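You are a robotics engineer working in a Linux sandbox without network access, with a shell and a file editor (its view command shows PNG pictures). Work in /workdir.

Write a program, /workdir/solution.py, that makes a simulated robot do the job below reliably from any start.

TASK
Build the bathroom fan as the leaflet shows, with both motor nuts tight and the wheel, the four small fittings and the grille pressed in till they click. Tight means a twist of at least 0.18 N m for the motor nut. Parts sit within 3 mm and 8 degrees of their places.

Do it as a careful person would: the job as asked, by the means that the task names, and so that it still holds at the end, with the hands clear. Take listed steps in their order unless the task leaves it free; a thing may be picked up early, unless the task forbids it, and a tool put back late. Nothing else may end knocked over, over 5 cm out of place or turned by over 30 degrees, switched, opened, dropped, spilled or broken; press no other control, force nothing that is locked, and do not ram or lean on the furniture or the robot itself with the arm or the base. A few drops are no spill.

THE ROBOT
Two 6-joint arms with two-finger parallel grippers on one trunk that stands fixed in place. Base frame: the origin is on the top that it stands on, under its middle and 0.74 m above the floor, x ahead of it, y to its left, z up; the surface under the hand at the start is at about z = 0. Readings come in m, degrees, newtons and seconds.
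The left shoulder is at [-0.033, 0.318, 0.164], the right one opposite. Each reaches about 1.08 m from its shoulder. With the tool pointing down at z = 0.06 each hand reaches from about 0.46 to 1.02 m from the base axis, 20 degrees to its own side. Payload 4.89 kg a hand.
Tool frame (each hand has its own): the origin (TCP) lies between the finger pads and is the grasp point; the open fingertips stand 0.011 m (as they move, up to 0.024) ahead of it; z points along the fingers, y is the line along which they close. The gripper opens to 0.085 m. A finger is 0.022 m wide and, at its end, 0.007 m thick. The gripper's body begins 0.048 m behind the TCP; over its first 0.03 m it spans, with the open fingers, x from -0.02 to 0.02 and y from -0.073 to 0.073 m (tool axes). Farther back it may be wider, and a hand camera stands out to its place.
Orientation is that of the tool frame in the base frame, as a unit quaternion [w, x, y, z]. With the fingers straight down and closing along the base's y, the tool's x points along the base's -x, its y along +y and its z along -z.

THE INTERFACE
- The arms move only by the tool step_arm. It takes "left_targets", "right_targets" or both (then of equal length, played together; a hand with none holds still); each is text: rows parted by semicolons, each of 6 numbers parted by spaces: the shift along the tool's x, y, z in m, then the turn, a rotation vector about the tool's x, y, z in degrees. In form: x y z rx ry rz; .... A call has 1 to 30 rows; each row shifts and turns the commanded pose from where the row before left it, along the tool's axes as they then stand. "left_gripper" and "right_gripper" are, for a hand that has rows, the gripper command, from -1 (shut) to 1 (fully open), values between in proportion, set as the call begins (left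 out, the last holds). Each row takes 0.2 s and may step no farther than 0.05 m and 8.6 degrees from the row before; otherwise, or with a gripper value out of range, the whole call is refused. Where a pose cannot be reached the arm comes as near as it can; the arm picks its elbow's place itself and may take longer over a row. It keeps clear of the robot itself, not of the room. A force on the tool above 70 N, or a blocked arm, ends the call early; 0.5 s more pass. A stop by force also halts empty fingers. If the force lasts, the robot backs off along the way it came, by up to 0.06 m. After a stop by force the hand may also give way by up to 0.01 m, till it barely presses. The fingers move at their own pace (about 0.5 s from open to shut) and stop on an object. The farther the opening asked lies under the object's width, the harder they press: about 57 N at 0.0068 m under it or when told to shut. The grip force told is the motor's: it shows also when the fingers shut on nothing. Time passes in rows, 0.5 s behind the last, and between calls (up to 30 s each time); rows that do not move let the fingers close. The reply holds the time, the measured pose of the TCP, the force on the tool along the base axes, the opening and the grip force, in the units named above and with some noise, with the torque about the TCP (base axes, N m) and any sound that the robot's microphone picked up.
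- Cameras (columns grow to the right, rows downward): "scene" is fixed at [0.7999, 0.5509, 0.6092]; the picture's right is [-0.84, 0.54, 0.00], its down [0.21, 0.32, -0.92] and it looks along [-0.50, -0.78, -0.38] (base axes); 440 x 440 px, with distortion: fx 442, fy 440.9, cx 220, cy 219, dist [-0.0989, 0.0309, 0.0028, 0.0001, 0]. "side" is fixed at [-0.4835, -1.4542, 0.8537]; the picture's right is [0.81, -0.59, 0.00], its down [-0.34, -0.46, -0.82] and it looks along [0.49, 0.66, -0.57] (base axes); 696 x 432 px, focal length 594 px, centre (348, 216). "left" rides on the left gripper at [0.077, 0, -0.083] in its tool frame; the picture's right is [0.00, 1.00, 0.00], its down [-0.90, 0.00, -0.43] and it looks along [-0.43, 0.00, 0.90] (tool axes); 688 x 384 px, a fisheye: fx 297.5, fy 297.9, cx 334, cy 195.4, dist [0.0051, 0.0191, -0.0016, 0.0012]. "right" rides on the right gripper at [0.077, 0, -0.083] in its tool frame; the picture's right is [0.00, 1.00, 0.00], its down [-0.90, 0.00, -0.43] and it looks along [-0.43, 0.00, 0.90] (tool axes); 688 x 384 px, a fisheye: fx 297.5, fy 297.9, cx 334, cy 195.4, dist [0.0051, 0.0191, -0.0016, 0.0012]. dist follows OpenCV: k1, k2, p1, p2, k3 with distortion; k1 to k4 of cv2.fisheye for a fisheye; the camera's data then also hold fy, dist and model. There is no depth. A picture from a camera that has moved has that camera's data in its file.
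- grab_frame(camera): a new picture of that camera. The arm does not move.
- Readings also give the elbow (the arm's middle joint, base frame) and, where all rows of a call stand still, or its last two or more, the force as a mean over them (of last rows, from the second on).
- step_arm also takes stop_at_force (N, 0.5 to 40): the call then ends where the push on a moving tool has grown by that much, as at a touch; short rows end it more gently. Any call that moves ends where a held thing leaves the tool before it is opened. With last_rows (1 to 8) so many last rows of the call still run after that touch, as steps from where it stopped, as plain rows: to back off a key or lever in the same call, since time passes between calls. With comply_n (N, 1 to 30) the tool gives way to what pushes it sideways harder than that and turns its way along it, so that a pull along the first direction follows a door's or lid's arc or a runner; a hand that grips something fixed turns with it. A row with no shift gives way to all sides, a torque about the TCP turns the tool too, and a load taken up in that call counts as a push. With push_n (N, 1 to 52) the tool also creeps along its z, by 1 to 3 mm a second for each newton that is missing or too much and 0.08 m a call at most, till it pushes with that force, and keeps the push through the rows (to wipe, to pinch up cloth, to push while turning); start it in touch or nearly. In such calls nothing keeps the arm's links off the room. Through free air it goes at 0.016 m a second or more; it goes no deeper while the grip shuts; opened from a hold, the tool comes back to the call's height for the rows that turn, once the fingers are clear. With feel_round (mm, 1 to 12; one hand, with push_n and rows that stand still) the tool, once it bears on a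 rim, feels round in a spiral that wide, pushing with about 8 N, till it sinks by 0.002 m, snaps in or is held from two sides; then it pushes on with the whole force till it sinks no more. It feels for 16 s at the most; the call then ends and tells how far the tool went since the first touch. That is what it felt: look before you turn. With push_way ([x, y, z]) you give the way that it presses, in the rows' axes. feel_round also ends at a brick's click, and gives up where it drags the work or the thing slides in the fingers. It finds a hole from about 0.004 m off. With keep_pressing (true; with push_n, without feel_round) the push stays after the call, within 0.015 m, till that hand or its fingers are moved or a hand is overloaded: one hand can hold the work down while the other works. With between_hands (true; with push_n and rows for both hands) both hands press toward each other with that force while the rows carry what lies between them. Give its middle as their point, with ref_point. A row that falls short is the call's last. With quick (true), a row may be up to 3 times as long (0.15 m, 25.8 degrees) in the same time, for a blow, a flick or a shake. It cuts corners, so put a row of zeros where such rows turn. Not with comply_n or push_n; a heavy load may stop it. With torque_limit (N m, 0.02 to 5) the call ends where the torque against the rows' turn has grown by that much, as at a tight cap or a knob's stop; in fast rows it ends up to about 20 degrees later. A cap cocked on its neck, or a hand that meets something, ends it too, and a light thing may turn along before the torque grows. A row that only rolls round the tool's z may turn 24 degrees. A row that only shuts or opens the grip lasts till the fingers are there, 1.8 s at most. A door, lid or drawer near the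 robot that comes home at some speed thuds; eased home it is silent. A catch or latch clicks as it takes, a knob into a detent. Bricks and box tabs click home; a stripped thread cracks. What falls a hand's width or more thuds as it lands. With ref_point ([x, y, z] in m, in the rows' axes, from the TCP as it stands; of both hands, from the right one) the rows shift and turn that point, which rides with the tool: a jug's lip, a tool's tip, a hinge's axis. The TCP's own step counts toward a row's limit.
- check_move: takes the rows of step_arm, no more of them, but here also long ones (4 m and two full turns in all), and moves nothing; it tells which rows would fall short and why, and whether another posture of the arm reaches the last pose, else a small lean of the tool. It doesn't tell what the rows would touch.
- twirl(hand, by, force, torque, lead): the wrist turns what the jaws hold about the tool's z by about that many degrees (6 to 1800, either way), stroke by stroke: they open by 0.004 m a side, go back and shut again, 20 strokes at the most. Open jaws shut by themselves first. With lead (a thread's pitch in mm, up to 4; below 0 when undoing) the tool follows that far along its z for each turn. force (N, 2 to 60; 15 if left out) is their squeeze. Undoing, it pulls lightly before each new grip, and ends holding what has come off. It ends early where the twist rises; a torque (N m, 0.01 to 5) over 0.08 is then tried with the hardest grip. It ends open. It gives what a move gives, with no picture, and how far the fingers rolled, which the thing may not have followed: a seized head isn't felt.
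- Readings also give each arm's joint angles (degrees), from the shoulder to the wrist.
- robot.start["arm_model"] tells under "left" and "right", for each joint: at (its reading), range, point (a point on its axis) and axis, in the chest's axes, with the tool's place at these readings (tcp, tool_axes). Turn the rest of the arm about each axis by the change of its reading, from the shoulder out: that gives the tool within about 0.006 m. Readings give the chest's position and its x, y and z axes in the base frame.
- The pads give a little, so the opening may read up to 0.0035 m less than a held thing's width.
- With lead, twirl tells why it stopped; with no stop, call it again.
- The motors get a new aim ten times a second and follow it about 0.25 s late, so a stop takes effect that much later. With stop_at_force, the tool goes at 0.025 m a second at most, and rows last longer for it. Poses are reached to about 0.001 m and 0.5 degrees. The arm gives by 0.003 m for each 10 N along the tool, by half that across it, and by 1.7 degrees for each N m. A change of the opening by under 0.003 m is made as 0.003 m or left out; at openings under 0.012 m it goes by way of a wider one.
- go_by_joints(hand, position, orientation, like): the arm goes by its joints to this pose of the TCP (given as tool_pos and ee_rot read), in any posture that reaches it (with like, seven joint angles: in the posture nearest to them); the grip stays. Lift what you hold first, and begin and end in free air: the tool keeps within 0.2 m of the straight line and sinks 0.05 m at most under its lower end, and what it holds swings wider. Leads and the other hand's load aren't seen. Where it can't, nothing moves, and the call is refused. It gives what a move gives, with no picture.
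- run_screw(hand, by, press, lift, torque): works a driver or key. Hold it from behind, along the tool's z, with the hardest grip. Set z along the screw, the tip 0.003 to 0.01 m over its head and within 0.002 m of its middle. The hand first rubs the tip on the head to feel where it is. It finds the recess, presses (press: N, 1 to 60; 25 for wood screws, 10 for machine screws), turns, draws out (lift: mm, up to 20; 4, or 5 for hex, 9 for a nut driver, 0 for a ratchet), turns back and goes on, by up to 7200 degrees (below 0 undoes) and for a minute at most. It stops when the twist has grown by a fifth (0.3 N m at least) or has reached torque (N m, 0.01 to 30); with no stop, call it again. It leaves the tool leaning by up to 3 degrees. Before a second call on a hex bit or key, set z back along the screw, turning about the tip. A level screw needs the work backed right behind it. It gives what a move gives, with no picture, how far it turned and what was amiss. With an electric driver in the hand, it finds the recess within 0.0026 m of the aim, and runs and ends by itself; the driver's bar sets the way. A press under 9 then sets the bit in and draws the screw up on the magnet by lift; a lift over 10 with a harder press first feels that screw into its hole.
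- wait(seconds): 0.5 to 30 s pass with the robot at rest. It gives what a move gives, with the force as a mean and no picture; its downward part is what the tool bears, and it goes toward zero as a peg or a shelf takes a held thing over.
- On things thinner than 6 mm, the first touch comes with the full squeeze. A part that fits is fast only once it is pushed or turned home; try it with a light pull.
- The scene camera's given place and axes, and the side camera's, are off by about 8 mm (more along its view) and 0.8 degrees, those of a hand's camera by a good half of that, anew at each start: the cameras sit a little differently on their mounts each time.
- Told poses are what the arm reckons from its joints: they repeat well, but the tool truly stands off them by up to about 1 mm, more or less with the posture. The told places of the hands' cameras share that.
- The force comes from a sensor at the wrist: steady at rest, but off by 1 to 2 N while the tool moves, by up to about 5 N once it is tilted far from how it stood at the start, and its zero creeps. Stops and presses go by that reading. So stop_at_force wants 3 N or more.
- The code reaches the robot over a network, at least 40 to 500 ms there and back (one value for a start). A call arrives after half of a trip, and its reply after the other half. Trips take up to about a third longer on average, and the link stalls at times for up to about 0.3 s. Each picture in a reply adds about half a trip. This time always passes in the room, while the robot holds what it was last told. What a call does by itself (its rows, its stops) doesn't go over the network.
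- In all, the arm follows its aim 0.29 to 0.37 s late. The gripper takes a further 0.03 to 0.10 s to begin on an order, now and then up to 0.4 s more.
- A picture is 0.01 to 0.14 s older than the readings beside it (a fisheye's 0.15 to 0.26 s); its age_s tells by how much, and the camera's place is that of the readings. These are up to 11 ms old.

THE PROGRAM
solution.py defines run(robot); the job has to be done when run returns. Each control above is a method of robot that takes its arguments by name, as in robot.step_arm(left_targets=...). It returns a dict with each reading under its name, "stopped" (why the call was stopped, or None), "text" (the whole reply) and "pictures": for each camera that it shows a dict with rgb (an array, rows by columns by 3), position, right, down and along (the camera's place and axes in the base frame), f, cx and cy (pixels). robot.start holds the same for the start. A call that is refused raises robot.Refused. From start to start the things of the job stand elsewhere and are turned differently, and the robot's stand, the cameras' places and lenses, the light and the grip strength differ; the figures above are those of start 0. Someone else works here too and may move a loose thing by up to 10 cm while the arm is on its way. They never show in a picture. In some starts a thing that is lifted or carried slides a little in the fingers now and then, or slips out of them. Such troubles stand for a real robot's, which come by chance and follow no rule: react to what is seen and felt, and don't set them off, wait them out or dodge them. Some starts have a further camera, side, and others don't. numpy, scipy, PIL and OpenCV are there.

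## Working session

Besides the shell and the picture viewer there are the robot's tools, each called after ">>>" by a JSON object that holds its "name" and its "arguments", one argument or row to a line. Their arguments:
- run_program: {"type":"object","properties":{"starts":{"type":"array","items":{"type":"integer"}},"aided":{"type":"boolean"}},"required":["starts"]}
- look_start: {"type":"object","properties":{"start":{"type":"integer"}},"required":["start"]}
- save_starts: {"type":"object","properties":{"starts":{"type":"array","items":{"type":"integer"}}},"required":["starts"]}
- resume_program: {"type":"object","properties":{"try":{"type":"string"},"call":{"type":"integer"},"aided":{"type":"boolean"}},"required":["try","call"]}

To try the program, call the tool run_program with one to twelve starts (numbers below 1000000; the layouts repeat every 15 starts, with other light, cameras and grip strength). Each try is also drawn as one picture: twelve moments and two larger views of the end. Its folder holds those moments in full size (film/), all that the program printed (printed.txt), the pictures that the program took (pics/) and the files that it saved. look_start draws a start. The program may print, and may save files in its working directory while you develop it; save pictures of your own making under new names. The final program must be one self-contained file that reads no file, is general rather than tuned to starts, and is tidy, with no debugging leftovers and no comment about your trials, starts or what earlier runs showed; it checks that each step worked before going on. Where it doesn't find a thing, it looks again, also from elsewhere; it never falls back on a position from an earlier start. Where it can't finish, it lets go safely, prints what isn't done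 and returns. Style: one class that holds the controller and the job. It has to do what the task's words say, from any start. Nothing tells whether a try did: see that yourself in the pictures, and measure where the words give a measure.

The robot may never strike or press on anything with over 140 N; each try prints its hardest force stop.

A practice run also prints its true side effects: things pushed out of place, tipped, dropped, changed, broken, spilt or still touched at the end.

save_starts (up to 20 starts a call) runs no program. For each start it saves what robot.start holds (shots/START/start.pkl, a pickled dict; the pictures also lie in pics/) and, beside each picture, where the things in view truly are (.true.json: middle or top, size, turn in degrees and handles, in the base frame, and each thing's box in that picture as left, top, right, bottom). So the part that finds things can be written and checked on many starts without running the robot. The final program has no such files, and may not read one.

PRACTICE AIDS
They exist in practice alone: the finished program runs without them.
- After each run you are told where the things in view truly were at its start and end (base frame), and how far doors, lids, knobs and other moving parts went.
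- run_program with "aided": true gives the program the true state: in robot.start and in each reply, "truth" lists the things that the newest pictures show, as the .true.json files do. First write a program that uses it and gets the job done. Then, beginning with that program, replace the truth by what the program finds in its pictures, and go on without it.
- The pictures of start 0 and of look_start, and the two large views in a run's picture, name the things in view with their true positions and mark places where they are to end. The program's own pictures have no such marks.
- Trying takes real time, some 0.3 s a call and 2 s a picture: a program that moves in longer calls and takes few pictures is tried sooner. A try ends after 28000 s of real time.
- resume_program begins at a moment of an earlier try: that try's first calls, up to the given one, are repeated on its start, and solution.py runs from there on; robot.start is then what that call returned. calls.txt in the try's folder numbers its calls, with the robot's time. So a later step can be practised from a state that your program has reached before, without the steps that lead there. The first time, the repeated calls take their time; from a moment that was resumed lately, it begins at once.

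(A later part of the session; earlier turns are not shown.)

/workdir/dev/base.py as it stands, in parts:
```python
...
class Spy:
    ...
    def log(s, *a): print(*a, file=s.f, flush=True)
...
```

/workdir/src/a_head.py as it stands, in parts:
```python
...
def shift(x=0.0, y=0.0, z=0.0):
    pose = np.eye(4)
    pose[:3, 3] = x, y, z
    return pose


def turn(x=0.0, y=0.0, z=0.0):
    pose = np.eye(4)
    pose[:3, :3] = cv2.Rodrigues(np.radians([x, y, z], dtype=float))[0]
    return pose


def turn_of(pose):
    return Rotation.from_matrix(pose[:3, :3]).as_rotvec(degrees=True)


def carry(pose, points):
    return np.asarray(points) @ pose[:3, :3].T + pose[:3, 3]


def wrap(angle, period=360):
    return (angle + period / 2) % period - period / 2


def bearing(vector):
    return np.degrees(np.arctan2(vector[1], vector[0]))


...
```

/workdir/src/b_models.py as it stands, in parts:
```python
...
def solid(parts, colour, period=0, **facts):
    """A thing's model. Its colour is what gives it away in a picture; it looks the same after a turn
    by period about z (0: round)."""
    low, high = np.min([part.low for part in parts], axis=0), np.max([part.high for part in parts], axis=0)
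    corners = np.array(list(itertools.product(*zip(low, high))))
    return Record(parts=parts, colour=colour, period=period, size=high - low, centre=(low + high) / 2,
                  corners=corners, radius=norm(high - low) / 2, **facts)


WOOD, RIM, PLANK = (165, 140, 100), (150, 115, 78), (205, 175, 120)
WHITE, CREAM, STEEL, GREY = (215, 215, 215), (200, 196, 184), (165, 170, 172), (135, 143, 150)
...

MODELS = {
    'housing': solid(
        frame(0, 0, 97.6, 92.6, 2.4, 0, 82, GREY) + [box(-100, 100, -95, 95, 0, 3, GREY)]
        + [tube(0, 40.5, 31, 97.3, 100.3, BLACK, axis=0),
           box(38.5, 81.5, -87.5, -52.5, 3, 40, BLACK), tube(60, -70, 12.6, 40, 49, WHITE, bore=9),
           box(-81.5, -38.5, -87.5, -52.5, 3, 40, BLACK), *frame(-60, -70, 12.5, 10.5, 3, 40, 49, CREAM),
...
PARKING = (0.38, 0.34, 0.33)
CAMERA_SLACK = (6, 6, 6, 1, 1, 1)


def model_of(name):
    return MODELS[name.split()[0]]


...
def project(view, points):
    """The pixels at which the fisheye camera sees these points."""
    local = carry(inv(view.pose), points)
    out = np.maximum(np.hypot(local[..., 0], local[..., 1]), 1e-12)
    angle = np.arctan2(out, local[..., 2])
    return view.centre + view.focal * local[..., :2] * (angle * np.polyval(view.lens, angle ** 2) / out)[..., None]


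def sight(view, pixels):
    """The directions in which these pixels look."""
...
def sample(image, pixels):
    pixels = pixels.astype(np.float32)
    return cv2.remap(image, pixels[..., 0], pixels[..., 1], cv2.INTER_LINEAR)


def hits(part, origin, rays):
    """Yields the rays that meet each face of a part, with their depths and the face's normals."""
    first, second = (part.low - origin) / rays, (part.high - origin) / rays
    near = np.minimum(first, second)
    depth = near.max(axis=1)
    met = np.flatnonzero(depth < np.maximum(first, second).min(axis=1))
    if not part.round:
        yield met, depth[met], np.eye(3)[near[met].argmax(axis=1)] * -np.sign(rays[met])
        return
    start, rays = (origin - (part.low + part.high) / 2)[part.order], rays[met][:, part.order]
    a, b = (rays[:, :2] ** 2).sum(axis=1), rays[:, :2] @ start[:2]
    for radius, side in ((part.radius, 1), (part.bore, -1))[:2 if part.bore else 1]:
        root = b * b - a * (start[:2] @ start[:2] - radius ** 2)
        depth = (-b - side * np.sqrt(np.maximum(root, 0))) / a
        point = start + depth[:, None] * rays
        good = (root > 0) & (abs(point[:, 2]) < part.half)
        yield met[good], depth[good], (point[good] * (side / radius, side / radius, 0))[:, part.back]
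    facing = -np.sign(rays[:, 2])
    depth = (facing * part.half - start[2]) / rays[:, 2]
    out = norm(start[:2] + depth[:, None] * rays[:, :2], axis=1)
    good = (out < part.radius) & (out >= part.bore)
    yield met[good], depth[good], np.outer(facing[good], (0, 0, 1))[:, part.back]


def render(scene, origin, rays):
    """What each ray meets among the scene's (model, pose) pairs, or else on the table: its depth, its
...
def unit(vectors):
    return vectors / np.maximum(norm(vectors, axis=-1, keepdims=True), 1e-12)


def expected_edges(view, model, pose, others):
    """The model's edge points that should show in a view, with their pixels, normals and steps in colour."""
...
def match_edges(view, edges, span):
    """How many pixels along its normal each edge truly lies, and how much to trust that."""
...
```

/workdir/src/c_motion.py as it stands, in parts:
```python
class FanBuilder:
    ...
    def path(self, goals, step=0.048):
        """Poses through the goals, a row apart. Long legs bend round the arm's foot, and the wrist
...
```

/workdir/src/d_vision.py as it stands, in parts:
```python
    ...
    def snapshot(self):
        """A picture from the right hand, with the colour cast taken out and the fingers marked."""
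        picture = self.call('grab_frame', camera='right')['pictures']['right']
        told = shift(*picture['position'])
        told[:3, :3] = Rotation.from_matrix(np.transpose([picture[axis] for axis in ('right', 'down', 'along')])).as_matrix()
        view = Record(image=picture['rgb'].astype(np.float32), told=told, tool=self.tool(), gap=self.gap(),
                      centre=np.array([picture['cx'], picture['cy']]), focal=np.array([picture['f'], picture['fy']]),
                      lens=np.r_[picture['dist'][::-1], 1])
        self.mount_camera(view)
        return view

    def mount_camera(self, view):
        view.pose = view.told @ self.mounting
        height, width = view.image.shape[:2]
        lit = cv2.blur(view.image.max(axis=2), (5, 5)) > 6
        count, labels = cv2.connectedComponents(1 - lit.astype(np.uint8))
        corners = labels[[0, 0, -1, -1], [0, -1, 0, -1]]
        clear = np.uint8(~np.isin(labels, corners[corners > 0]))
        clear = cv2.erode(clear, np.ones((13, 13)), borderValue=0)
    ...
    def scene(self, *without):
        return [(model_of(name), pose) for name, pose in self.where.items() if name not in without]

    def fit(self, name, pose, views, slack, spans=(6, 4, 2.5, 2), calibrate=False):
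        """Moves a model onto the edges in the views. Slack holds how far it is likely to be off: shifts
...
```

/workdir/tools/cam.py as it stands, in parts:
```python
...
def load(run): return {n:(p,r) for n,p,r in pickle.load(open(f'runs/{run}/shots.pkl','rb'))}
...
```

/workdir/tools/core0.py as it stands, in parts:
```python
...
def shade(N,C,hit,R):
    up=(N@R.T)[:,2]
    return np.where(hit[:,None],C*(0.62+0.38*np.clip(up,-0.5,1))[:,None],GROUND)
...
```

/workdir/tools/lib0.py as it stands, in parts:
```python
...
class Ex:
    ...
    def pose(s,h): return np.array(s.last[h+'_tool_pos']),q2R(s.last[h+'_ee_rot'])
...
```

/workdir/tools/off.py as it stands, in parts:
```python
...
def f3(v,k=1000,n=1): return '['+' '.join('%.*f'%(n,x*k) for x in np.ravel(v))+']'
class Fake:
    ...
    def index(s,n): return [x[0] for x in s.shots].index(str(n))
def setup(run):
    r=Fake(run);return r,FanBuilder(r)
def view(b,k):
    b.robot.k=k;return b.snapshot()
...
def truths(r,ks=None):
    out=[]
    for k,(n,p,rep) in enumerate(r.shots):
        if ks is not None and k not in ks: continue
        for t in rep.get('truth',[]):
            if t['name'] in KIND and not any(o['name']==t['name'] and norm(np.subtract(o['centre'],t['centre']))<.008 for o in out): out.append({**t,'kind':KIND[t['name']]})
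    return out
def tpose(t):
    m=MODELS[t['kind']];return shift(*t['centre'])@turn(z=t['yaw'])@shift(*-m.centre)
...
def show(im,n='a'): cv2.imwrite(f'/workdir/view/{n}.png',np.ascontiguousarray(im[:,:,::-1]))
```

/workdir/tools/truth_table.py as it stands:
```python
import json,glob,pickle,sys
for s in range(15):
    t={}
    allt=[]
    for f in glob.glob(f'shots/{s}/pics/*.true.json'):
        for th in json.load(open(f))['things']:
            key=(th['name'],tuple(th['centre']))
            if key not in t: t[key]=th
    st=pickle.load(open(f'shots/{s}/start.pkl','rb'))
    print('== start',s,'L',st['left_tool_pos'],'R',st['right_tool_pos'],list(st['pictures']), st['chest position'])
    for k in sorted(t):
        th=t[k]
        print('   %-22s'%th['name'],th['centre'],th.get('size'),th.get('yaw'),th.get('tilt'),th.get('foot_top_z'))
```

View /workdir/start0/pics/000_scene.png

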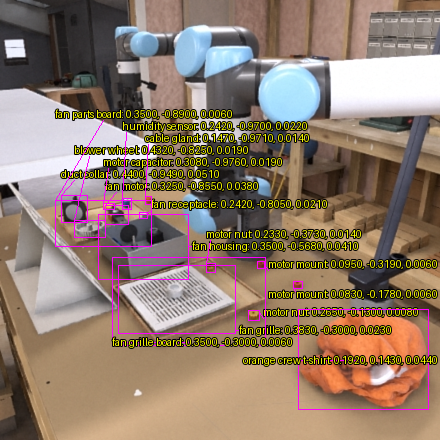

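```bash
cd /workdir && cat > tools/t_sheet.py <<'EOF'
import sys;sys.path.insert(0,'/workdir/tools')
from off import *
s=sys.argv[1];r,b=setup(f'016_start{s}')
ims=[r.shots[k][1]['rgb'] for k in range(6)]
show(np.vstack([np.hstack(ims[i:i+2]) for i in (0,2,4)]))
EOF
python3 tools/t_sheet.py 4; python3 tools/truth_table.py | head -60; ls shots | head -30; ls start0 start0/pics
```

```text
== start 0 L [0.3844, -0.0597, 0.3073] R [0.2076, -0.9168, 0.3582] ['scene', 'right', 'left', 'side'] [0.0001, -0.0, 0.1638]
   blower wheel           [0.432, -0.825, 0.019] [0.1, 0.1, 0.026] -90.0 0 [0.006, 0.032]
   cable gland            [0.147, -0.971, 0.014] [0.025, 0.024, 0.028] 29.0 0 [0.0, 0.028]
   duct collar            [0.44, -0.949, 0.051] [0.042, 0.084, 0.09] -124.0 0 [0.006, 0.096]
   fan grille             [0.383, -0.3, 0.023] [0.222, 0.212, 0.033] -90.0 0 [0.006, 0.039]
   fan grille board       [0.35, -0.3, 0.006] [0.27, 0.3, 0.012] -90.0 0 [0.0, 0.012]
   fan housing            [0.35, -0.568, 0.041] [0.209, 0.19, 0.082] -86.0 0 [0.0, 0.082]
   fan motor              [0.325, -0.855, 0.038] [0.15, 0.052, 0.064] -90.0 0 [0.006, 0.07]
   fan parts board        [0.35, -0.89, 0.006] [0.27, 0.3, 0.012] -90.0 0 [0.0, 0.012]
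   fan receptacle         [0.242, -0.805, 0.021] [0.024, 0.02, 0.03] -90.0 0 [0.006, 0.036]
   humidity sensor        [0.242, -0.97, 0.022] [0.036, 0.02, 0.032] -90.0 0 [0.006, 0.038]
   motor capacitor        [0.308, -0.976, 0.019] [0.025, 0.025, 0.037] -60.0 90 [0.006, 0.031]
   motor mount            [0.083, -0.178, 0.006] [0.022, 0.022, 0.012] 159.0 0 [0.0, 0.012]
   motor mount            [0.095, -0.319, 0.006] [0.022, 0.022, 0.012] -152.0 0 [0.0, 0.012]
   motor nut              [0.233, -0.373, 0.014] [0.026, 0.026, 0.015] 159.0 0 [0.006, 0.021]
   motor nut              [0.265, -0.13, 0.008] [0.026, 0.026, 0.015] -90.0 0 [0.0, 0.015]
   orange crew t-shirt    [0.192, 0.143, 0.044] None None None None
== start 1 L [0.3884, -0.0108, 0.353] R [0.2074, -0.9198, 0.3636] ['scene', 'right', 'left', 'side'] [-0.0002, -0.0002, 0.164]
   blower wheel           [0.435, -0.825, 0.019] [0.1, 0.1, 0.026] -88.0 0 [0.006, 0.032]
   cable gland            [0.117, -0.946, 0.014] [0.025, 0.024, 0.028] 61.0 0 [0.0, 0.028]
   duct collar            [0.441, -0.959, 0.051] [0.042, 0.084, 0.09] -88.0 0 [0.006, 0.096]
   fan grille             [0.383, -0.3, 0.023] [0.222, 0.212, 0.033] -90.0 0 [0.006, 0.039]
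   fan housing            [0.355, -0.613, 0.041] [0.209, 0.19, 0.082] -82.0 0 [0.0, 0.082]
   fan motor              [0.33, -0.859, 0.038] [0.15, 0.052, 0.064] -88.0 0 [0.006, 0.07]
   fan parts board        [0.356, -0.893, 0.006] [0.27, 0.3, 0.012] -88.0 0 [0.0, 0.012]
   fan receptacle         [0.263, -0.815, 0.016] [0.024, 0.02, 0.03] -142.0 90 [0.006, 0.026]
   humidity sensor        [0.251, -0.977, 0.022] [0.036, 0.02, 0.032] -88.0 0 [0.006, 0.038]
   motor capacitor        [0.349, -1.007, 0.019] [0.025, 0.025, 0.037] 153.0 90 [0.006, 0.031]
   motor mount            [0.096, -0.297, 0.006] [0.022, 0.022, 0.012] 83.0 0 [0.0, 0.012]
   motor mount            [0.271, -0.143, 0.006] [0.022, 0.022, 0.012] -10.0 0 [0.0, 0.012]
   motor nut              [0.186, -0.282, 0.008] [0.026, 0.026, 0.015] -165.0 0 [0.0, 0.015]
   motor nut              [0.233, -0.39, 0.014] [0.026, 0.026, 0.015] -90.0 0 [0.006, 0.021]
   orange crew t-shirt    [0.192, 0.143, 0.044] None None None None
== start 2 L [0.3869, -0.0349, 0.3357] R [0.2068, -0.9274, 0.3107] ['scene', 'right', 'left', 'side'] [0.0002, -0.0002, 0.1641]
   blower wheel           [0.43, -0.833, 0.019] [0.1, 0.1, 0.026] -87.0 0 [0.006, 0.032]
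   cable gland            [0.217, -0.92, 0.02] [0.025, 0.024, 0.028] -57.0 0 [0.006, 0.034]
   duct collar            [0.427, -0.976, 0.051] [0.042, 0.084, 0.09] 1.0 0 [0.006, 0.096]
   fan grille             [0.383, -0.3, 0.023] [0.222, 0.212, 0.033] -90.0 0 [0.006, 0.039]
   fan grille board       [0.35, -0.3, 0.006] [0.27, 0.3, 0.012] -90.0 0 [0.0, 0.012]
   fan housing            [0.348, -0.606, 0.041] [0.209, 0.19, 0.082] -94.0 0 [0.0, 0.082]
   fan motor              [0.332, -0.846, 0.038] [0.15, 0.052, 0.064] 93.0 0 [0.006, 0.07]
   fan parts board        [0.352, -0.903, 0.006] [0.27, 0.3, 0.012] -87.0 0 [0.0, 0.012]
   fan receptacle         [0.251, -0.796, 0.016] [0.024, 0.02, 0.03] 68.0 90 [0.006, 0.026]
   humidity sensor        [0.249, -0.989, 0.022] [0.036, 0.02, 0.032] -87.0 0 [0.006, 0.038]
   motor capacitor        [0.371, -1.005, 0.019] [0.025, 0.025, 0.037] 128.0 90 [0.006, 0.031]
   motor mount            [0.241, -0.147, 0.006] [0.022, 0.022, 0.012] -10.0 0 [0.0, 0.012]
   motor mount            [0.284, -0.141, 0.006] [0.022, 0.022, 0.012] -20.0 0 [0.0, 0.012]
   motor nut              [0.221, -0.195, 0.014] [0.026, 0.026, 0.015] 149.0 0 [0.006, 0.021]
   motor nut              [0.241, -0.358, 0.014] [0.026, 0.026, 0.015] -84.0 0 [0.006, 0.021]
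   orange crew t-shirt    [0.192, 0.143, 0.044] None None None None
== start 3 L [0.5594, -0.0459, 0.3268] R [0.2077, -0.911, 0.3554] ['scene', 'right', 'left', 'side'] [0.0001, -0.0001, 0.1641]
   blower wheel           [0.432, -0.825, 0.019] [0.1, 0.1, 0.026] -90.0 0 [0.006, 0.032]
   cable gland            [0.128, -0.917, 0.014] [0.025, 0.024, 0.028] -32.0 0 [0.0, 0.028]
   duct collar            [0.453, -0.975, 0.051] [0.042, 0.084, 0.09] 70.0 0 [0.006, 0.096]
   fan grille             [0.383, -0.3, 0.023] [0.222, 0.212, 0.033] -90.0 0 [0.006, 0.039]
   fan housing            [0.334, -0.601, 0.041] [0.209, 0.19, 0.082] 24.0 0 [0.0, 0.082]
   fan motor              [0.325, -0.855, 0.038] [0.15, 0.052, 0.064] -90.0 0 [0.006, 0.07]
   fan parts board        [0.35, -0.89, 0.006] [0.27, 0.3, 0.012] -90.0 0 [0.0, 0.012]
   fan receptacle         [0.242, -0.805, 0.021] [0.024, 0.02, 0.03] -90.0 0 [0.006, 0.036]
   humidity sensor        [0.28, -0.97, 0.016] [0.036, 0.02, 0.032] -90.0 90 [0.006, 0.026]
0
1
10
11
12
13
14
2
3
4
5
6
7
8
9
start0:
pics

start0/pics:
000_left.json
000_left.png
000_right.json
000_right.png
000_scene.json
000_scene.png
000_side.json
000_side.pngTraceback (most recent call last):
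  File "/workdir/tools/truth_table.py", line 13, in <module>
    print('   %-22s'%th['name'],th['centre'],th.get('size'),th.get('yaw'),th.get('tilt'),th.get('foot_top_z'))
    ~~~~~^^^^^^^^^^^^^^^^^^^^^^^^^^^^^^^^^^^^^^^^^^^^^^^^^^^^^^^^^^^^^^^^^^^^^^^^^^^^^^^^^^^^^^^^^^^^^^^^^^^^^
BrokenPipeError: [Errno 32] Broken pipe
```

View /workdir/view/a.png

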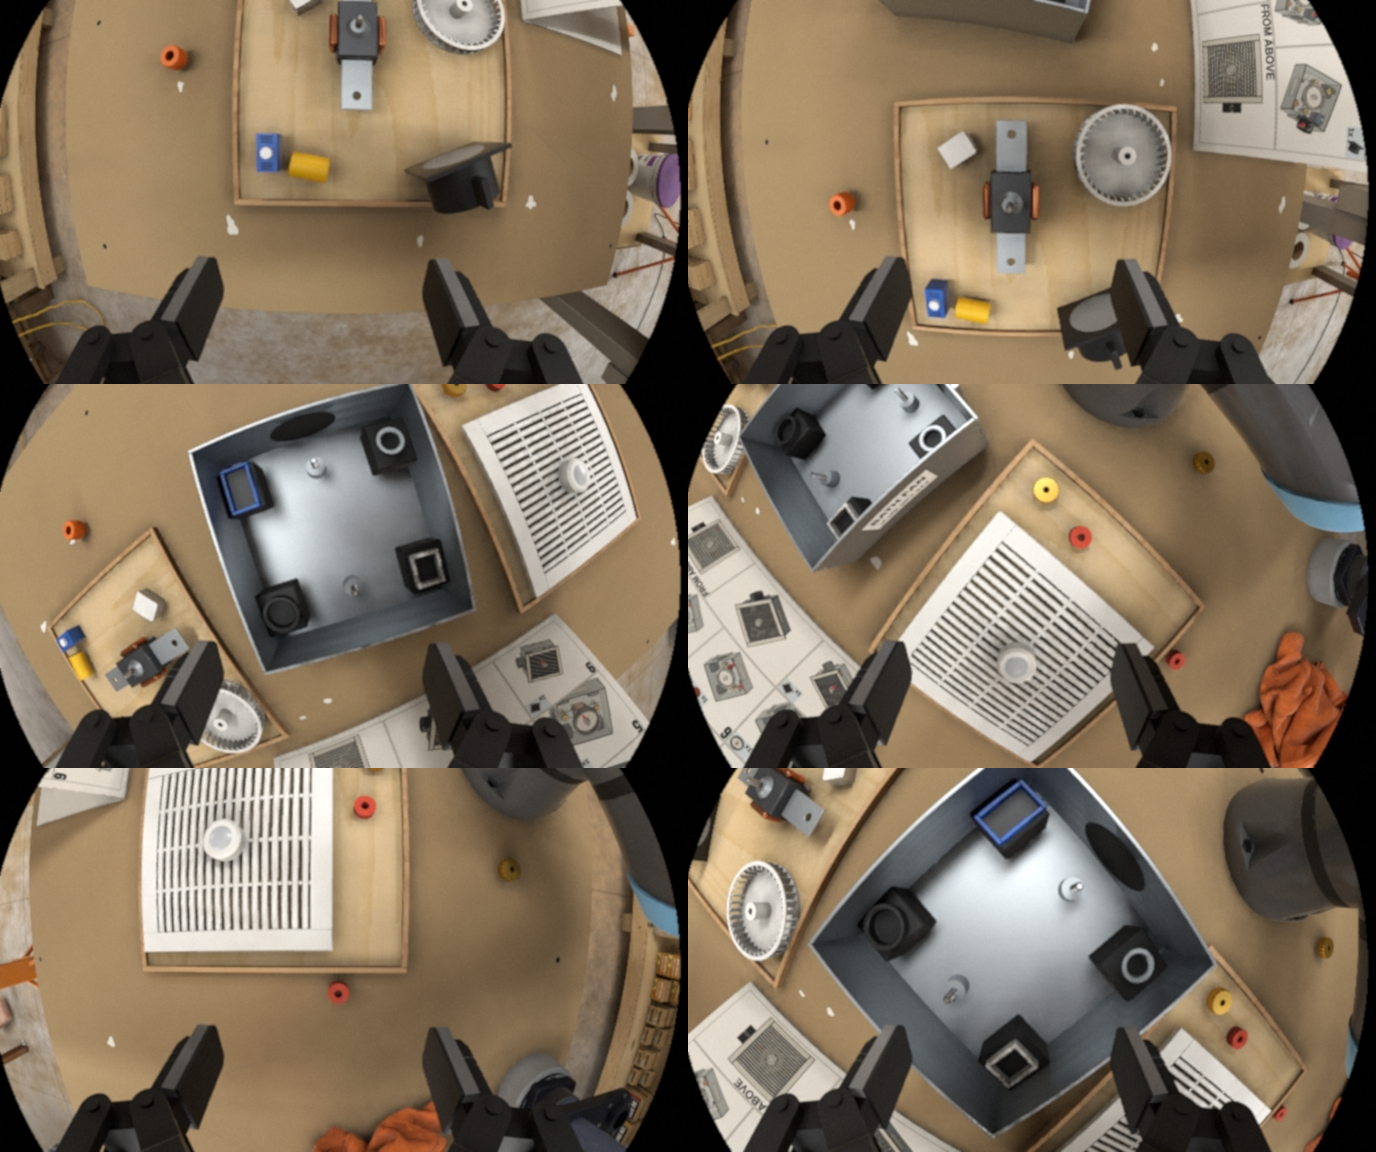

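```bash
cd /workdir && cat > tools/t_col.py <<'EOF'
import sys;sys.path.insert(0,'/workdir/tools')
from off import *
import collections
import matplotlib; matplotlib.use('Agg')
EOF
python3 tools/t_col.py 2>&1 | tail -1
cat > tools/t_col.py <<'EOF'
import sys;sys.path.insert(0,'/workdir/tools')
from off import *
import collections
NAMES={v:k for k,v in globals().items() if isinstance(v,tuple) and len(v)==3 and k.isupper()}
D=collections.defaultdict(list)
def feat(im):
    l=np.log(im+4);return np.stack([l[...,0]-l[...,1],l[...,2]-l[...,1],l.mean(-1)],-1)
for s in range(1,9):
    r,b=setup(f'016_start{s}');b.mounting,P=pickle.load(open(f'view/cal_{s}.pkl','rb'));V=[view(b,k) for k in range(9)];T=truths(r)
    for i,t in enumerate(T):
        P=tpose(t)
        if t.get('tilt',0)>45: P=shift(*t['centre'])@turn(z=t['yaw'])@turn(x=90)@shift(*-MODELS[t['kind']].centre)
        b.where[f"{t['kind']} {i}"]=P
    names=list(b.where);tab=[]
    for v in V:
        g=np.mgrid[0:384:2,0:688:2][::-1].transpose(1,2,0);rays=sight(v,g.reshape(-1,2));R=render(b.scene(),v.pose[:3,3],rays)
        pts=v.pose[:3,3]+rays*R.depth[:,None];ok=(v.clear[::2,::2].ravel()>0)&(pts[:,0]>0)&(pts[:,0]<.51)&(pts[:,1]>-1.05)&(pts[:,1]<-.05)&(R.depth<.5)&(norm(pts[:,:2]-b.arm.foot,axis=1)>.12)
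        code=(R.owner*1e7+R.colour@[65536,256,1]/2).reshape(192,344).astype(np.float32);ok&=(cv2.dilate(code,np.ones((3,3)))==cv2.erode(code,np.ones((3,3)))).ravel()
        F=feat(v.image[::2,::2]).reshape(-1,3);w=np.median(F[ok&(R.owner<0)],0);tab.append(w)
        for o in np.unique(R.owner[ok]):
            m=ok&(R.owner==o)
            for c in np.unique(R.colour[m],axis=0):
                mm=m&(R.colour==c).all(1);D[names[o].split()[0] if o>=0 else 'table',NAMES[tuple(int(x) for x in c)]].append((F[mm]-w)[::max(1,mm.sum()//300)])
    tab=np.array(tab);print(s,f3(tab.mean(0),1,2),f3(tab.std(0),1,3))
for k in sorted(D):
    a=np.vstack(D[k]);print('%-22s'%(k[0]+' '+k[1]),'%6d'%len(a),*[f3(np.percentile(a[:,i],[3,20,50,80,97]),1,2) for i in range(3)])
EOF
python3 tools/t_col.py
```

```text
ModuleNotFoundError: No module named 'matplotlib'
1 [0.18 -0.31 4.70] [0.005 0.006 0.024]
2 [0.19 -0.31 4.83] [0.009 0.005 0.142]
3 [0.14 -0.28 4.90] [0.007 0.006 0.116]
4 [0.18 -0.31 4.83] [0.008 0.002 0.089]
5 [0.11 -0.30 4.76] [0.016 0.017 0.068]
6 [0.16 -0.29 5.05] [0.017 0.015 0.137]
7 [0.17 -0.25 4.65] [0.005 0.003 0.044]
8 [0.15 -0.36 4.99] [0.007 0.008 0.116]
board PLANK             38322 [-0.07 -0.04 -0.02 0.00 0.05] [-0.06 -0.01 0.02 0.04 0.07] [-0.89 -0.33 0.15 0.32 0.51]
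board RIM               22286 [0.01 0.04 0.09 0.15 0.25] [-0.37 -0.17 -0.05 0.01 0.04] [-1.42 -0.97 -0.33 0.07 0.36]
capacitor BLACK            75 [-0.15 -0.14 -0.10 -0.08 0.14] [-0.85 0.19 0.27 0.27 0.29] [-0.93 -0.89 -0.85 -0.68 -0.18]
capacitor YELLOW         2467 [-0.03 0.04 0.09 0.13 0.18] [-1.56 -1.32 -1.03 -0.60 0.00] [-0.81 -0.54 -0.19 0.03 0.23]
collar SLATE             8760 [-0.22 -0.15 -0.12 -0.04 0.04] [-0.02 0.13 0.25 0.29 0.36] [-1.77 -1.37 -1.06 -0.81 -0.42]
collar STEEL             3024 [-0.19 -0.15 -0.13 -0.07 -0.04] [0.14 0.17 0.24 0.28 0.31] [-0.65 -0.42 -0.05 0.13 0.34]
gland ORANGE             2477 [0.27 0.41 0.61 0.67 1.25] [-1.37 -0.79 -0.60 -0.17 -0.05] [-2.20 -0.99 -0.62 -0.05 0.10]
grille WHITE            19009 [-0.19 -0.17 -0.15 -0.13 -0.08] [0.15 0.24 0.26 0.29 0.32] [-0.71 0.10 0.47 0.70 0.79]
housing BLACK           17919 [-0.23 -0.18 -0.15 -0.11 -0.01] [0.14 0.24 0.28 0.31 0.38] [-2.46 -1.81 -1.41 -0.88 -0.46]
housing BLUE             2717 [-1.13 -0.83 -0.66 -0.50 -0.36] [0.65 0.78 0.87 0.98 1.12] [-2.02 -1.39 -0.87 -0.47 -0.14]
housing CREAM            2349 [-0.18 -0.16 -0.15 -0.13 -0.08] [0.19 0.24 0.26 0.27 0.30] [-0.98 -0.55 -0.18 0.17 0.54]
housing GREY            17234 [-0.27 -0.23 -0.20 -0.16 -0.04] [0.07 0.28 0.32 0.34 0.41] [-1.15 -0.62 -0.26 0.24 0.54]
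housing STEEL            5830 [-0.24 -0.21 -0.19 -0.17 -0.12] [0.25 0.29 0.31 0.33 0.35] [-0.68 -0.30 0.00 0.30 0.58]
housing WHITE            1872 [-0.24 -0.21 -0.19 -0.17 -0.14] [0.26 0.29 0.31 0.33 0.35] [-1.51 -0.77 -0.13 0.41 0.66]
motor COPPER             2031 [0.08 0.25 0.34 0.43 0.56] [-0.59 -0.27 -0.14 -0.05 0.06] [-1.67 -0.91 -0.54 -0.26 0.06]
motor SLATE              9391 [-0.21 -0.18 -0.16 -0.15 -0.07] [0.18 0.29 0.31 0.32 0.35] [-1.24 -0.78 -0.58 -0.37 -0.22]
motor STEEL             11344 [-0.21 -0.19 -0.18 -0.17 -0.13] [0.25 0.29 0.31 0.31 0.33] [-0.31 0.03 0.22 0.37 0.45]
mount RED                1636 [0.58 0.66 0.72 0.82 1.37] [-0.21 -0.01 0.06 0.10 0.16] [-1.92 -0.95 -0.36 -0.16 0.02]
nut BRASS                3321 [-0.17 0.01 0.09 0.21 0.26] [-1.02 -0.75 -0.47 -0.33 0.18] [-1.18 -0.69 -0.27 0.33 0.69]
receptacle CREAM         4130 [-0.17 -0.16 -0.14 -0.05 0.03] [-0.04 0.12 0.26 0.28 0.35] [-0.54 -0.18 0.45 0.59 0.68]
sensor BLUE              3934 [-0.77 -0.65 -0.51 -0.38 -0.12] [0.42 0.69 0.77 0.84 0.87] [-0.78 -0.51 -0.28 -0.16 -0.03]
sensor WHITE               45 [-0.19 -0.18 -0.16 -0.15 -0.14] [0.26 0.27 0.27 0.29 0.31] [0.47 0.56 0.60 0.63 0.74]
table WOOD              22000 [-0.02 -0.01 0.00 0.01 0.05] [-0.04 -0.01 0.00 0.01 0.03] [-0.60 -0.16 0.00 0.07 0.20]
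wheel STEEL              7700 [-0.17 -0.15 -0.13 -0.09 -0.05] [0.08 0.17 0.22 0.25 0.27] [-0.87 -0.48 -0.21 0.04 0.27]
wheel WHITE             17231 [-0.17 -0.16 -0.15 -0.14 -0.11] [0.21 0.25 0.26 0.27 0.29] [-0.24 0.10 0.36 0.45 0.62]
```

```bash
cd /workdir && python3 - <<'EOF'
import re
s=open('src/b_models.py').read()
a=s.index("WOOD, RIM, PLANK"); b=s.index("MODELS = {")
s=s[:a]+'''WOOD, RIM, PLANK = (165, 140, 100), (175, 136, 92), (207, 180, 132)
WHITE, STEEL, GREY = (216, 214, 200), (162, 165, 162), (122, 127, 126)
SLATE, BLACK = (68, 68, 65), (33, 33, 31)
RED, ORANGE, COPPER = (204, 82, 62), (226, 102, 38), (160, 96, 58)
YELLOW, BRASS, BLUE = (225, 174, 42), (208, 161, 68), (66, 99, 162)

'''+s[b:].replace('CREAM','WHITE')
open('src/b_models.py','w').write(s)
EOF
cat > tools/t_zoom.py <<'EOF'
import sys;sys.path.insert(0,'/workdir/tools')
from off import *
def crop(v,p,half,size=300):
    """perspective close-up centred on p, half = half width in m"""
    o=v.pose[:3,3];z=unit(p-o);x=unit(np.cross(v.pose[:3,1],z));y=np.cross(z,x)
    g=(np.mgrid[0:size,0:size][::-1].transpose(1,2,0)+.5)/size*2-1
    px=project(v,p+half*(g[...,:1]*x+g[...,1:]*y)).astype(np.float32)
    im=np.clip(255*(np.maximum(cv2.remap(v.image,px[...,0],px[...,1],cv2.INTER_CUBIC),0)/255)**.7,0,255).astype(np.uint8)
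    def to(P):
        d=P-o;d=d/(d@z)[:,None]*norm(p-o);return (np.c_[d@x,d@y]/half+1)/2*size-.5
    return im,to
def crop_over(b,v,name,pose,p=None,half=.03,size=300,both=True):
    m=model_of(name);im,to=crop(v,carry(pose,m.centre) if p is None else p,half,size);raw=im.copy()
    e=expected_edges(v,m,pose,b.scene(name))
    if len(e.points):
        o,w=match_edges(v,e,2)
        for u,oo,ww in zip(to(e.points),o,w): cv2.circle(im,tuple((u*8).round().astype(int).tolist()),10,(0,255,0) if abs(oo)<1.1 and ww>.15 else (255,0,255),-1,cv2.LINE_AA,3)
    return np.hstack([raw,im]) if both else im
if __name__=='__main__':
    rowsl=[]
    for s,k in ((4,5),(6,7),(2,8)):
        r,b=setup(f'016_start{s}');b.mounting,P=pickle.load(open(f'view/cal_{s}.pkl','rb'));v=view(b,k)
        rowsl.append(np.hstack([crop_over(b,v,'housing',P,carry(P,np.array(p)/1000),.035,300,False) for p in ((60,-70,35),(-60,-70,35),(60,70,35),(-60,70,35),(62,0,30))]))
    show(np.vstack(rowsl))
EOF
python3 tools/t_zoom.py
```

```text
(no output)
```

View /workdir/view/a.png

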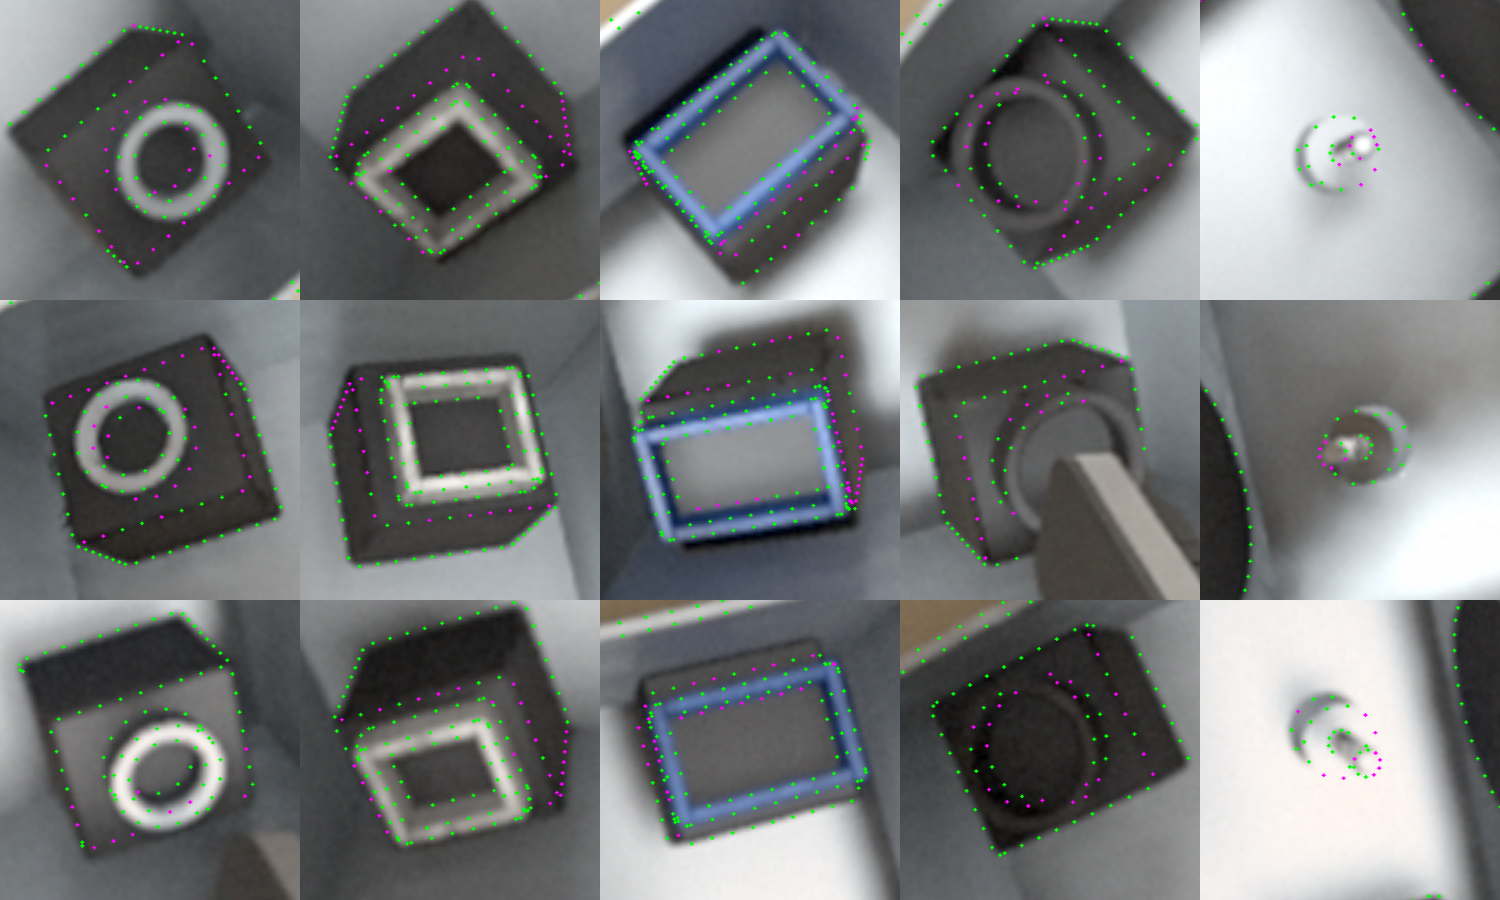

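```bash
cd /workdir && python3 - <<'EOF'
s=open('src/b_models.py').read()
s=s.replace('''CAMERA_SLACK = (6, 6, 6, 1, 1, 1)
''','''CAMERA_SLACK = (6, 6, 6, 1, 1, 1)
BENCH = Record(low=np.array([-0.02, -1.1]), high=np.array([0.53, -0.02]))
''')
s=s.replace('''def hits(part, origin, rays):''','''def shade(rgb):
    """Colours as their hue and a little of their brightness, both measured from the table's wood."""
    level = np.log((np.asarray(rgb, np.float32) + 4) / np.float32(np.add(WOOD, 4)))
    hue = level[..., ::2] - level[..., 1:2]
    return np.concatenate([hue / (norm(hue, axis=-1, keepdims=True) + 0.5), level.mean(axis=-1, keepdims=True) / 5], axis=-1)


def likeness(first, second):
    return np.exp(-((first - second) ** 2).sum(axis=-1) / 0.05)


def grain(image, blur):
    """Which way the edges run at each pixel, as the cosine and sine of twice their angle."""
    level = np.log(image + 12)
    across, down = cv2.Sobel(level, -1, 1, 0, scale=1 / 8), cv2.Sobel(level, -1, 0, 1, scale=1 / 8)
    xx, yy, xy = (cv2.blur(product.sum(axis=2), (3, 3)) for product in (across ** 2, down ** 2, across * down))
    return cv2.GaussianBlur(np.dstack([xx - yy, 2 * xy]) / (xx + yy + 0.004)[..., None], (0, 0), blur)


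def bench_grid(cell, height):
    x, y = np.meshgrid(*(np.arange(a, b, cell) for a, b in zip(BENCH.low, BENCH.high)))
    return np.dstack([x, y, np.full_like(x, height)])


def hits(part, origin, rays):''')
open('src/b_models.py','w').write(s)

s=open('src/d_vision.py').read()
s=s.replace('''        self.mount_camera(view)
        return view
''','''        self.mount_camera(view)
        if self.tint is None:
            pixels = project(view, bench_grid(0.004, 0))
            table = sample(view.image, pixels)[sample(view.clear, pixels) > 0.99]
            table = table[table[:, 0] > 1.3 * table[:, 2]]
            self.tint = np.float32(WOOD / np.median(table / table[:, 1:2], axis=0) / np.median(table[:, 1]))
        view.image *= self.tint
        view.shades = shade(cv2.GaussianBlur(view.image, (0, 0), 0.7))
        return view
''',1)
s+='''
    def floor_under(self, point, *without):
        """The height of whatever is known to lie under a point."""
        down = render(self.scene(*without), np.array([point[0], point[1], 1.0]), np.array([[0, 0, -1.0]]))
        return max(0.0, 1 - down.depth[0])

    def seeds(self, name, views):
        """Places where the pictures show the thing's colour and nothing known accounts for it, best first."""
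        model, scene, found = model_of(name), self.scene(name), []
        width = np.sqrt(model.size[0] * model.size[1])
        cell, size = width / 9, 7
        grid = bench_grid(cell, model.centre[2])
        for view in views:
            origin, pixels = view.pose[:3, 3], project(view, grid)
            rays, shades = unit(grid - origin), sample(view.shades, pixels)
            gain = likeness(shades, shade(np.multiply(model.colour, 0.85))) * sample(view.clear, pixels)
            some = (gain > 0.15) & (rays[..., 2] < -0.55)
            known = render(scene, origin, rays[some])
            gain[~some] = 0
            gain[some] *= 1 - likeness(shades[some], shade(known.colour * known.light[:, None])) * (known.owner >= 0)
            strength = cv2.GaussianBlur(gain, (0, 0), size / 2.5) - 0.8 * cv2.GaussianBlur(gain, (0, 0), size)
            for row, column in np.argwhere((strength == cv2.dilate(strength, np.ones((size, size)))) & (strength > 0.05)):
                ray = rays[row, column]
                floor = origin + ray * render(scene, origin, ray[None]).depth[0]
                found.append((strength[row, column] * -ray[2], floor + ray * (max(floor[2], 0) + model.centre[2] - floor[2]) / ray[2], view))
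        chosen = []
        for _, point, view in sorted(found, key=lambda seed: -seed[0]):
            if all(norm(point - other) > 0.6 * width for other, _ in chosen):
                chosen.append((point, view))
        return chosen

    def sweep(self, name, point, view, reach):
        """Tries the model at rest round a point, every way up and every way round. Returns the poses
        whose edges suit the picture best."""
        model, tried = model_of(name), []
        step = reach / 8
        flow = grain(view.image, max(1, 0.5 * step * view.focal[0] / norm(point - view.pose[:3, 3])))
        moves = np.array(list(itertools.product(np.arange(-8, 9) * step, np.arange(-8, 9) * step, [0])))
        floor = 0 if name == 'housing' else self.floor_under(point, name)
        for rest, period in model.rests:
            for yaw in np.arange(0, max(period, 1), 15 if model.radius < 0.07 else 6):
                pose = turn(z=yaw) @ rest @ shift(*-model.centre)
                pose = shift(point[0], point[1], floor - carry(pose, model.corners)[:, 2].min()) @ pose
                edges = expected_edges(view, model, pose, [])
                if len(edges.points) < 20:
                    continue
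                every = len(edges.points) // 150 + 1
                across, down = edges.normals[::every].T
                seen = sample(flow, project(view, edges.points[::every] + moves[:, None]))
                merit = (seen[..., 0] * (across ** 2 - down ** 2) + seen[..., 1] * 2 * across * down).mean(axis=1)
                tried.append((merit.max(), shift(*moves[merit.argmax()]) @ pose))
        chosen = []
        for _, pose in sorted(tried, key=lambda item: -item[0]):
            if len(chosen) < 5 and all(norm(turn_of(inv(pose) @ other)) > 35 for other in chosen):
                chosen.append(pose)
        return chosen

    def colour_match(self, name, pose, views):
        """How well the pictures have the model's colours where it would show."""
        model, marks = model_of(name), []
        scene = [(model, pose)] + self.scene(name)
        for view in views:
            outline = project(view, carry(pose, model.corners))
            pixels = np.dstack(np.meshgrid(*np.linspace(outline.min(axis=0), outline.max(axis=0), 36).T))
            seen = render(scene, view.pose[:3, 3], sight(view, pixels).reshape(-1, 3))
            shown = (seen.owner == 0) & (sample(view.clear, pixels).ravel() > 0.99)
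            marks.append(likeness(sample(view.shades, pixels).reshape(-1, 3), shade(seen.colour * seen.light[:, None]))[shown])
        return np.hstack(marks + [[0]]).mean()

    def views_of(self, name, pose, views):
        """The three views that show most of a thing at this pose."""
        model = model_of(name)

        def worth(view):
            shown = sample(view.clear, project(view, carry(pose, model.corners))[None]).mean()
            return shown ** 2 / norm(carry(pose, model.centre) - view.pose[:3, 3]) ** 2
        ranked = sorted(views, key=worth, reverse=True)
        return [view for view in ranked[:3] if worth(view) > 0.25 * worth(ranked[0])]
'''
open('src/d_vision.py','w').write(s)
s=open('src/b_models.py').read()
s=s.replace('''    return Record(parts=parts, colour=colour, period=period, size''','''    rests = [(turn(), period)]
    if max(high - low) < 0.04:
        rests += [(turn(x=180), period), (turn(x=90), 360)] + [(turn(y=90), 360)] * (period > 0)
    return Record(parts=parts, colour=colour, period=period, rests=rests, size''')
open('src/b_models.py','w').write(s)
EOF
cat > tools/t_find.py <<'EOF'
import sys;sys.path.insert(0,'/workdir/tools')
from off import *
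def tp(t):
    if t.get('tilt',0)>45: return shift(*t['centre'])@turn(z=t['yaw'])@turn(x=90)@shift(*-MODELS[t['kind']].centre)
    return tpose(t)
for s in map(int,sys.argv[1].split(',')):
    r,b=setup(f'016_start{s}');V=[view(b,k) for k in range(9)];T=truths(r);print('== start',s,f3(b.tint,1,2))
    t0=time.time();S=b.seeds('housing',V[:5]);h=[t for t in T if t['kind']=='housing'][0]
    print('seeds',[f3(p-h['centre'],n=0) for p,v in S],'%.1f'%(time.time()-t0))
    for P in b.sweep('housing',*S[0],.04):
        b.mounting=np.eye(4);[b.mount_camera(v) for v in V]
        P0=P;P,q=b.fit('housing',P,[S[0][1]],(10,10,0,0,0,5),(10,7,4,3,2),True)
        print('  ',f3(P0[:3,3]-tp(h)[:3,3]),'%.0f'%wrap(bearing(P0[:3,0])-h['yaw']),f3(P[:3,3]-tp(h)[:3,3]),'%.0f'%wrap(bearing(P[:3,0])-h['yaw']),'q %.2f c %.2f'%(q,b.colour_match('housing',P,[S[0][1]])),'%.1f'%(time.time()-t0))
EOF
python3 tools/t_find.py 1,2,3,4,5,6,7,8
```

```text
== start 1 [1.18 1.20 1.19]
seeds ['[-21 0 0]', '[24 332 0]', '[68 -199 0]', '[-375 421 0]', '[-286 244 0]', '[-375 576 0]'] 0.0
   [-0.6 0.1 0.0] -2 [0.6 2.0 0.0] 0 q 0.81 c 0.84 1.3
   [0.4 1.2 0.0] 178 [0.8 2.9 0.0] -180 q 0.69 c 0.81 1.5
   [-0.7 -3.4 0.0] -86 [0.3 -1.2 0.0] -85 q 0.30 c 0.72 1.8
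   [-4.6 5.2 0.0] 88 [-4.6 4.2 0.0] 87 q 0.26 c 0.72 2.0
   [19.0 -31.2 0.0] -122 [17.2 -30.2 0.0] -123 q 0.28 c 0.66 2.3
== start 2 [0.99 1.01 0.99]
seeds ['[-14 15 0]', '[31 303 0]', '[53 -228 0]', '[-368 414 0]', '[-368 569 0]'] 0.0
   [-3.6 0.2 0.0] -2 [-0.8 1.7 0.0] -1 q 0.79 c 0.86 1.4
   [0.5 1.3 0.0] 178 [0.1 1.8 0.0] 179 q 0.65 c 0.79 1.6
   [-4.6 30.3 0.0] -92 [-6.8 30.6 0.0] -92 q 0.25 c 0.59 1.9
   [-3.5 26.2 0.0] 88 [-3.3 27.8 0.0] 88 q 0.23 c 0.61 2.1
   [22.9 -32.6 0.0] 142 [23.0 -33.5 0.0] 142 q 0.17 c 0.61 2.3
== start 3 [0.98 0.95 0.90]
seeds ['[-22 -12 0]', '[45 298 0]', '[45 -233 0]', '[-354 387 0]', '[-354 564 0]', '[-243 232 0]'] 0.0
   [-6.9 -1.9 0.0] 0 [-4.5 -0.4 0.0] -0 q 0.87 c 0.85 1.4
   [-3.7 -3.2 0.0] 180 [-3.8 -0.9 0.0] 180 q 0.72 c 0.80 1.6
   [-4.6 -5.9 0.0] -90 [-2.4 -5.8 0.0] -90 q 0.33 c 0.73 1.9
   [-10.9 5.8 0.0] 90 [-8.9 7.8 0.0] 90 q 0.38 c 0.71 2.2
   [23.2 34.3 0.0] -126 [23.2 35.0 0.0] -126 q 0.20 c 0.54 2.4
== start 4 [1.04 1.04 1.02]
seeds ['[8 -11 0]', '[75 277 0]', '[119 -232 0]', '[-324 388 0]', '[-324 543 0]', '[-235 211 0]'] 0.0
   [-1.9 -5.7 0.0] 0 [-0.8 -6.4 0.0] -1 q 0.82 c 0.87 1.4
   [-0.7 -3.9 0.0] 180 [-0.4 -6.0 0.0] 179 q 0.68 c 0.83 1.6
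   [-5.8 -5.3 0.0] 96 [-5.2 -4.8 0.0] 96 q 0.21 c 0.75 1.9
   [-2.2 0.8 0.0] -90 [-5.5 0.2 0.0] -90 q 0.28 c 0.74 2.1
   [26.7 8.5 0.0] 60 [26.8 9.7 0.0] 60 q 0.22 c 0.63 2.4
== start 5 [1.26 1.18 1.14]
seeds ['[1 -18 0]', '[24 314 0]', '[24 -239 0]', '[-375 381 0]', '[-375 558 0]', '[-286 226 0]'] 0.0
   [-3.6 -2.9 0.0] 0 [-4.2 -0.7 0.0] 0 q 0.84 c 0.85 1.4
   [-1.4 -3.4 0.0] 180 [-2.7 -0.7 0.0] -180 q 0.69 c 0.81 1.6
   [-5.1 -4.3 0.0] -96 [-5.0 -2.9 0.0] -96 q 0.23 c 0.75 1.9
   [-5.2 8.3 0.0] 90 [-4.5 7.2 0.0] 90 q 0.34 c 0.72 2.1
   [-7.5 -15.1 0.0] -60 [-8.2 -15.2 0.0] -60 q 0.23 c 0.63 2.4
== start 6 [0.77 0.75 0.72]
seeds ['[-1 -10 0]', '[22 322 0]', '[22 -276 0]', '[-377 455 0]'] 0.0
   [-0.6 0.0 0.0] -1 [-0.2 1.5 0.0] -0 q 0.85 c 0.87 1.3
   [-3.4 -0.5 0.0] 179 [-0.8 1.3 0.0] 180 q 0.67 c 0.82 1.6
   [-7.2 3.7 0.0] -97 [-6.0 2.0 0.0] -97 q 0.24 c 0.73 1.8
   [2.7 6.2 0.0] 89 [1.5 8.7 0.0] 90 q 0.32 c 0.72 2.1
   [20.5 27.8 0.0] -61 [20.7 31.3 0.0] -61 q 0.21 c 0.60 2.4
== start 7 [1.39 1.41 1.32]
seeds ['[-12 5 0]', '[11 315 0]', '[11 -238 0]', '[-388 382 0]', '[-299 227 0]', '[-388 559 0]'] 0.0
   [-1.4 0.3 0.0] -2 [-0.1 2.5 0.0] -0 q 0.89 c 0.83 1.4
   [-1.4 1.3 0.0] 178 [-0.1 2.9 0.0] 180 q 0.77 c 0.79 1.7
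   [3.1 25.8 0.0] -92 [7.2 20.3 0.0] -91 q 0.42 c 0.63 2.0
   [4.1 20.8 0.0] 88 [8.0 19.5 0.0] 89 q 0.44 c 0.63 2.3
   [17.2 -41.9 0.0] -128 [16.6 -40.1 0.0] -128 q 0.32 c 0.63 2.5
== start 8 [0.88 0.87 0.89]
seeds ['[15 -1 0]', '[60 331 0]', '[-339 442 0]', '[60 -222 0]', '[-339 597 0]', '[-250 265 -0]'] 0.0
   [0.0 3.0 -0.0] 177 [2.5 3.5 -0.0] 179 q 0.73 c 0.81 1.4
   [0.0 4.0 -0.0] -3 [2.5 4.1 -0.0] -1 q 0.86 c 0.85 1.7
   [-5.5 3.5 -0.0] 87 [-6.6 8.2 -0.0] 88 q 0.31 c 0.70 1.9
   [0.6 -1.1 -0.0] -99 [-0.3 -2.6 -0.0] -99 q 0.26 c 0.72 2.2
   [11.1 26.2 -0.0] -63 [10.2 25.7 -0.0] -64 q 0.20 c 0.61 2.5
```

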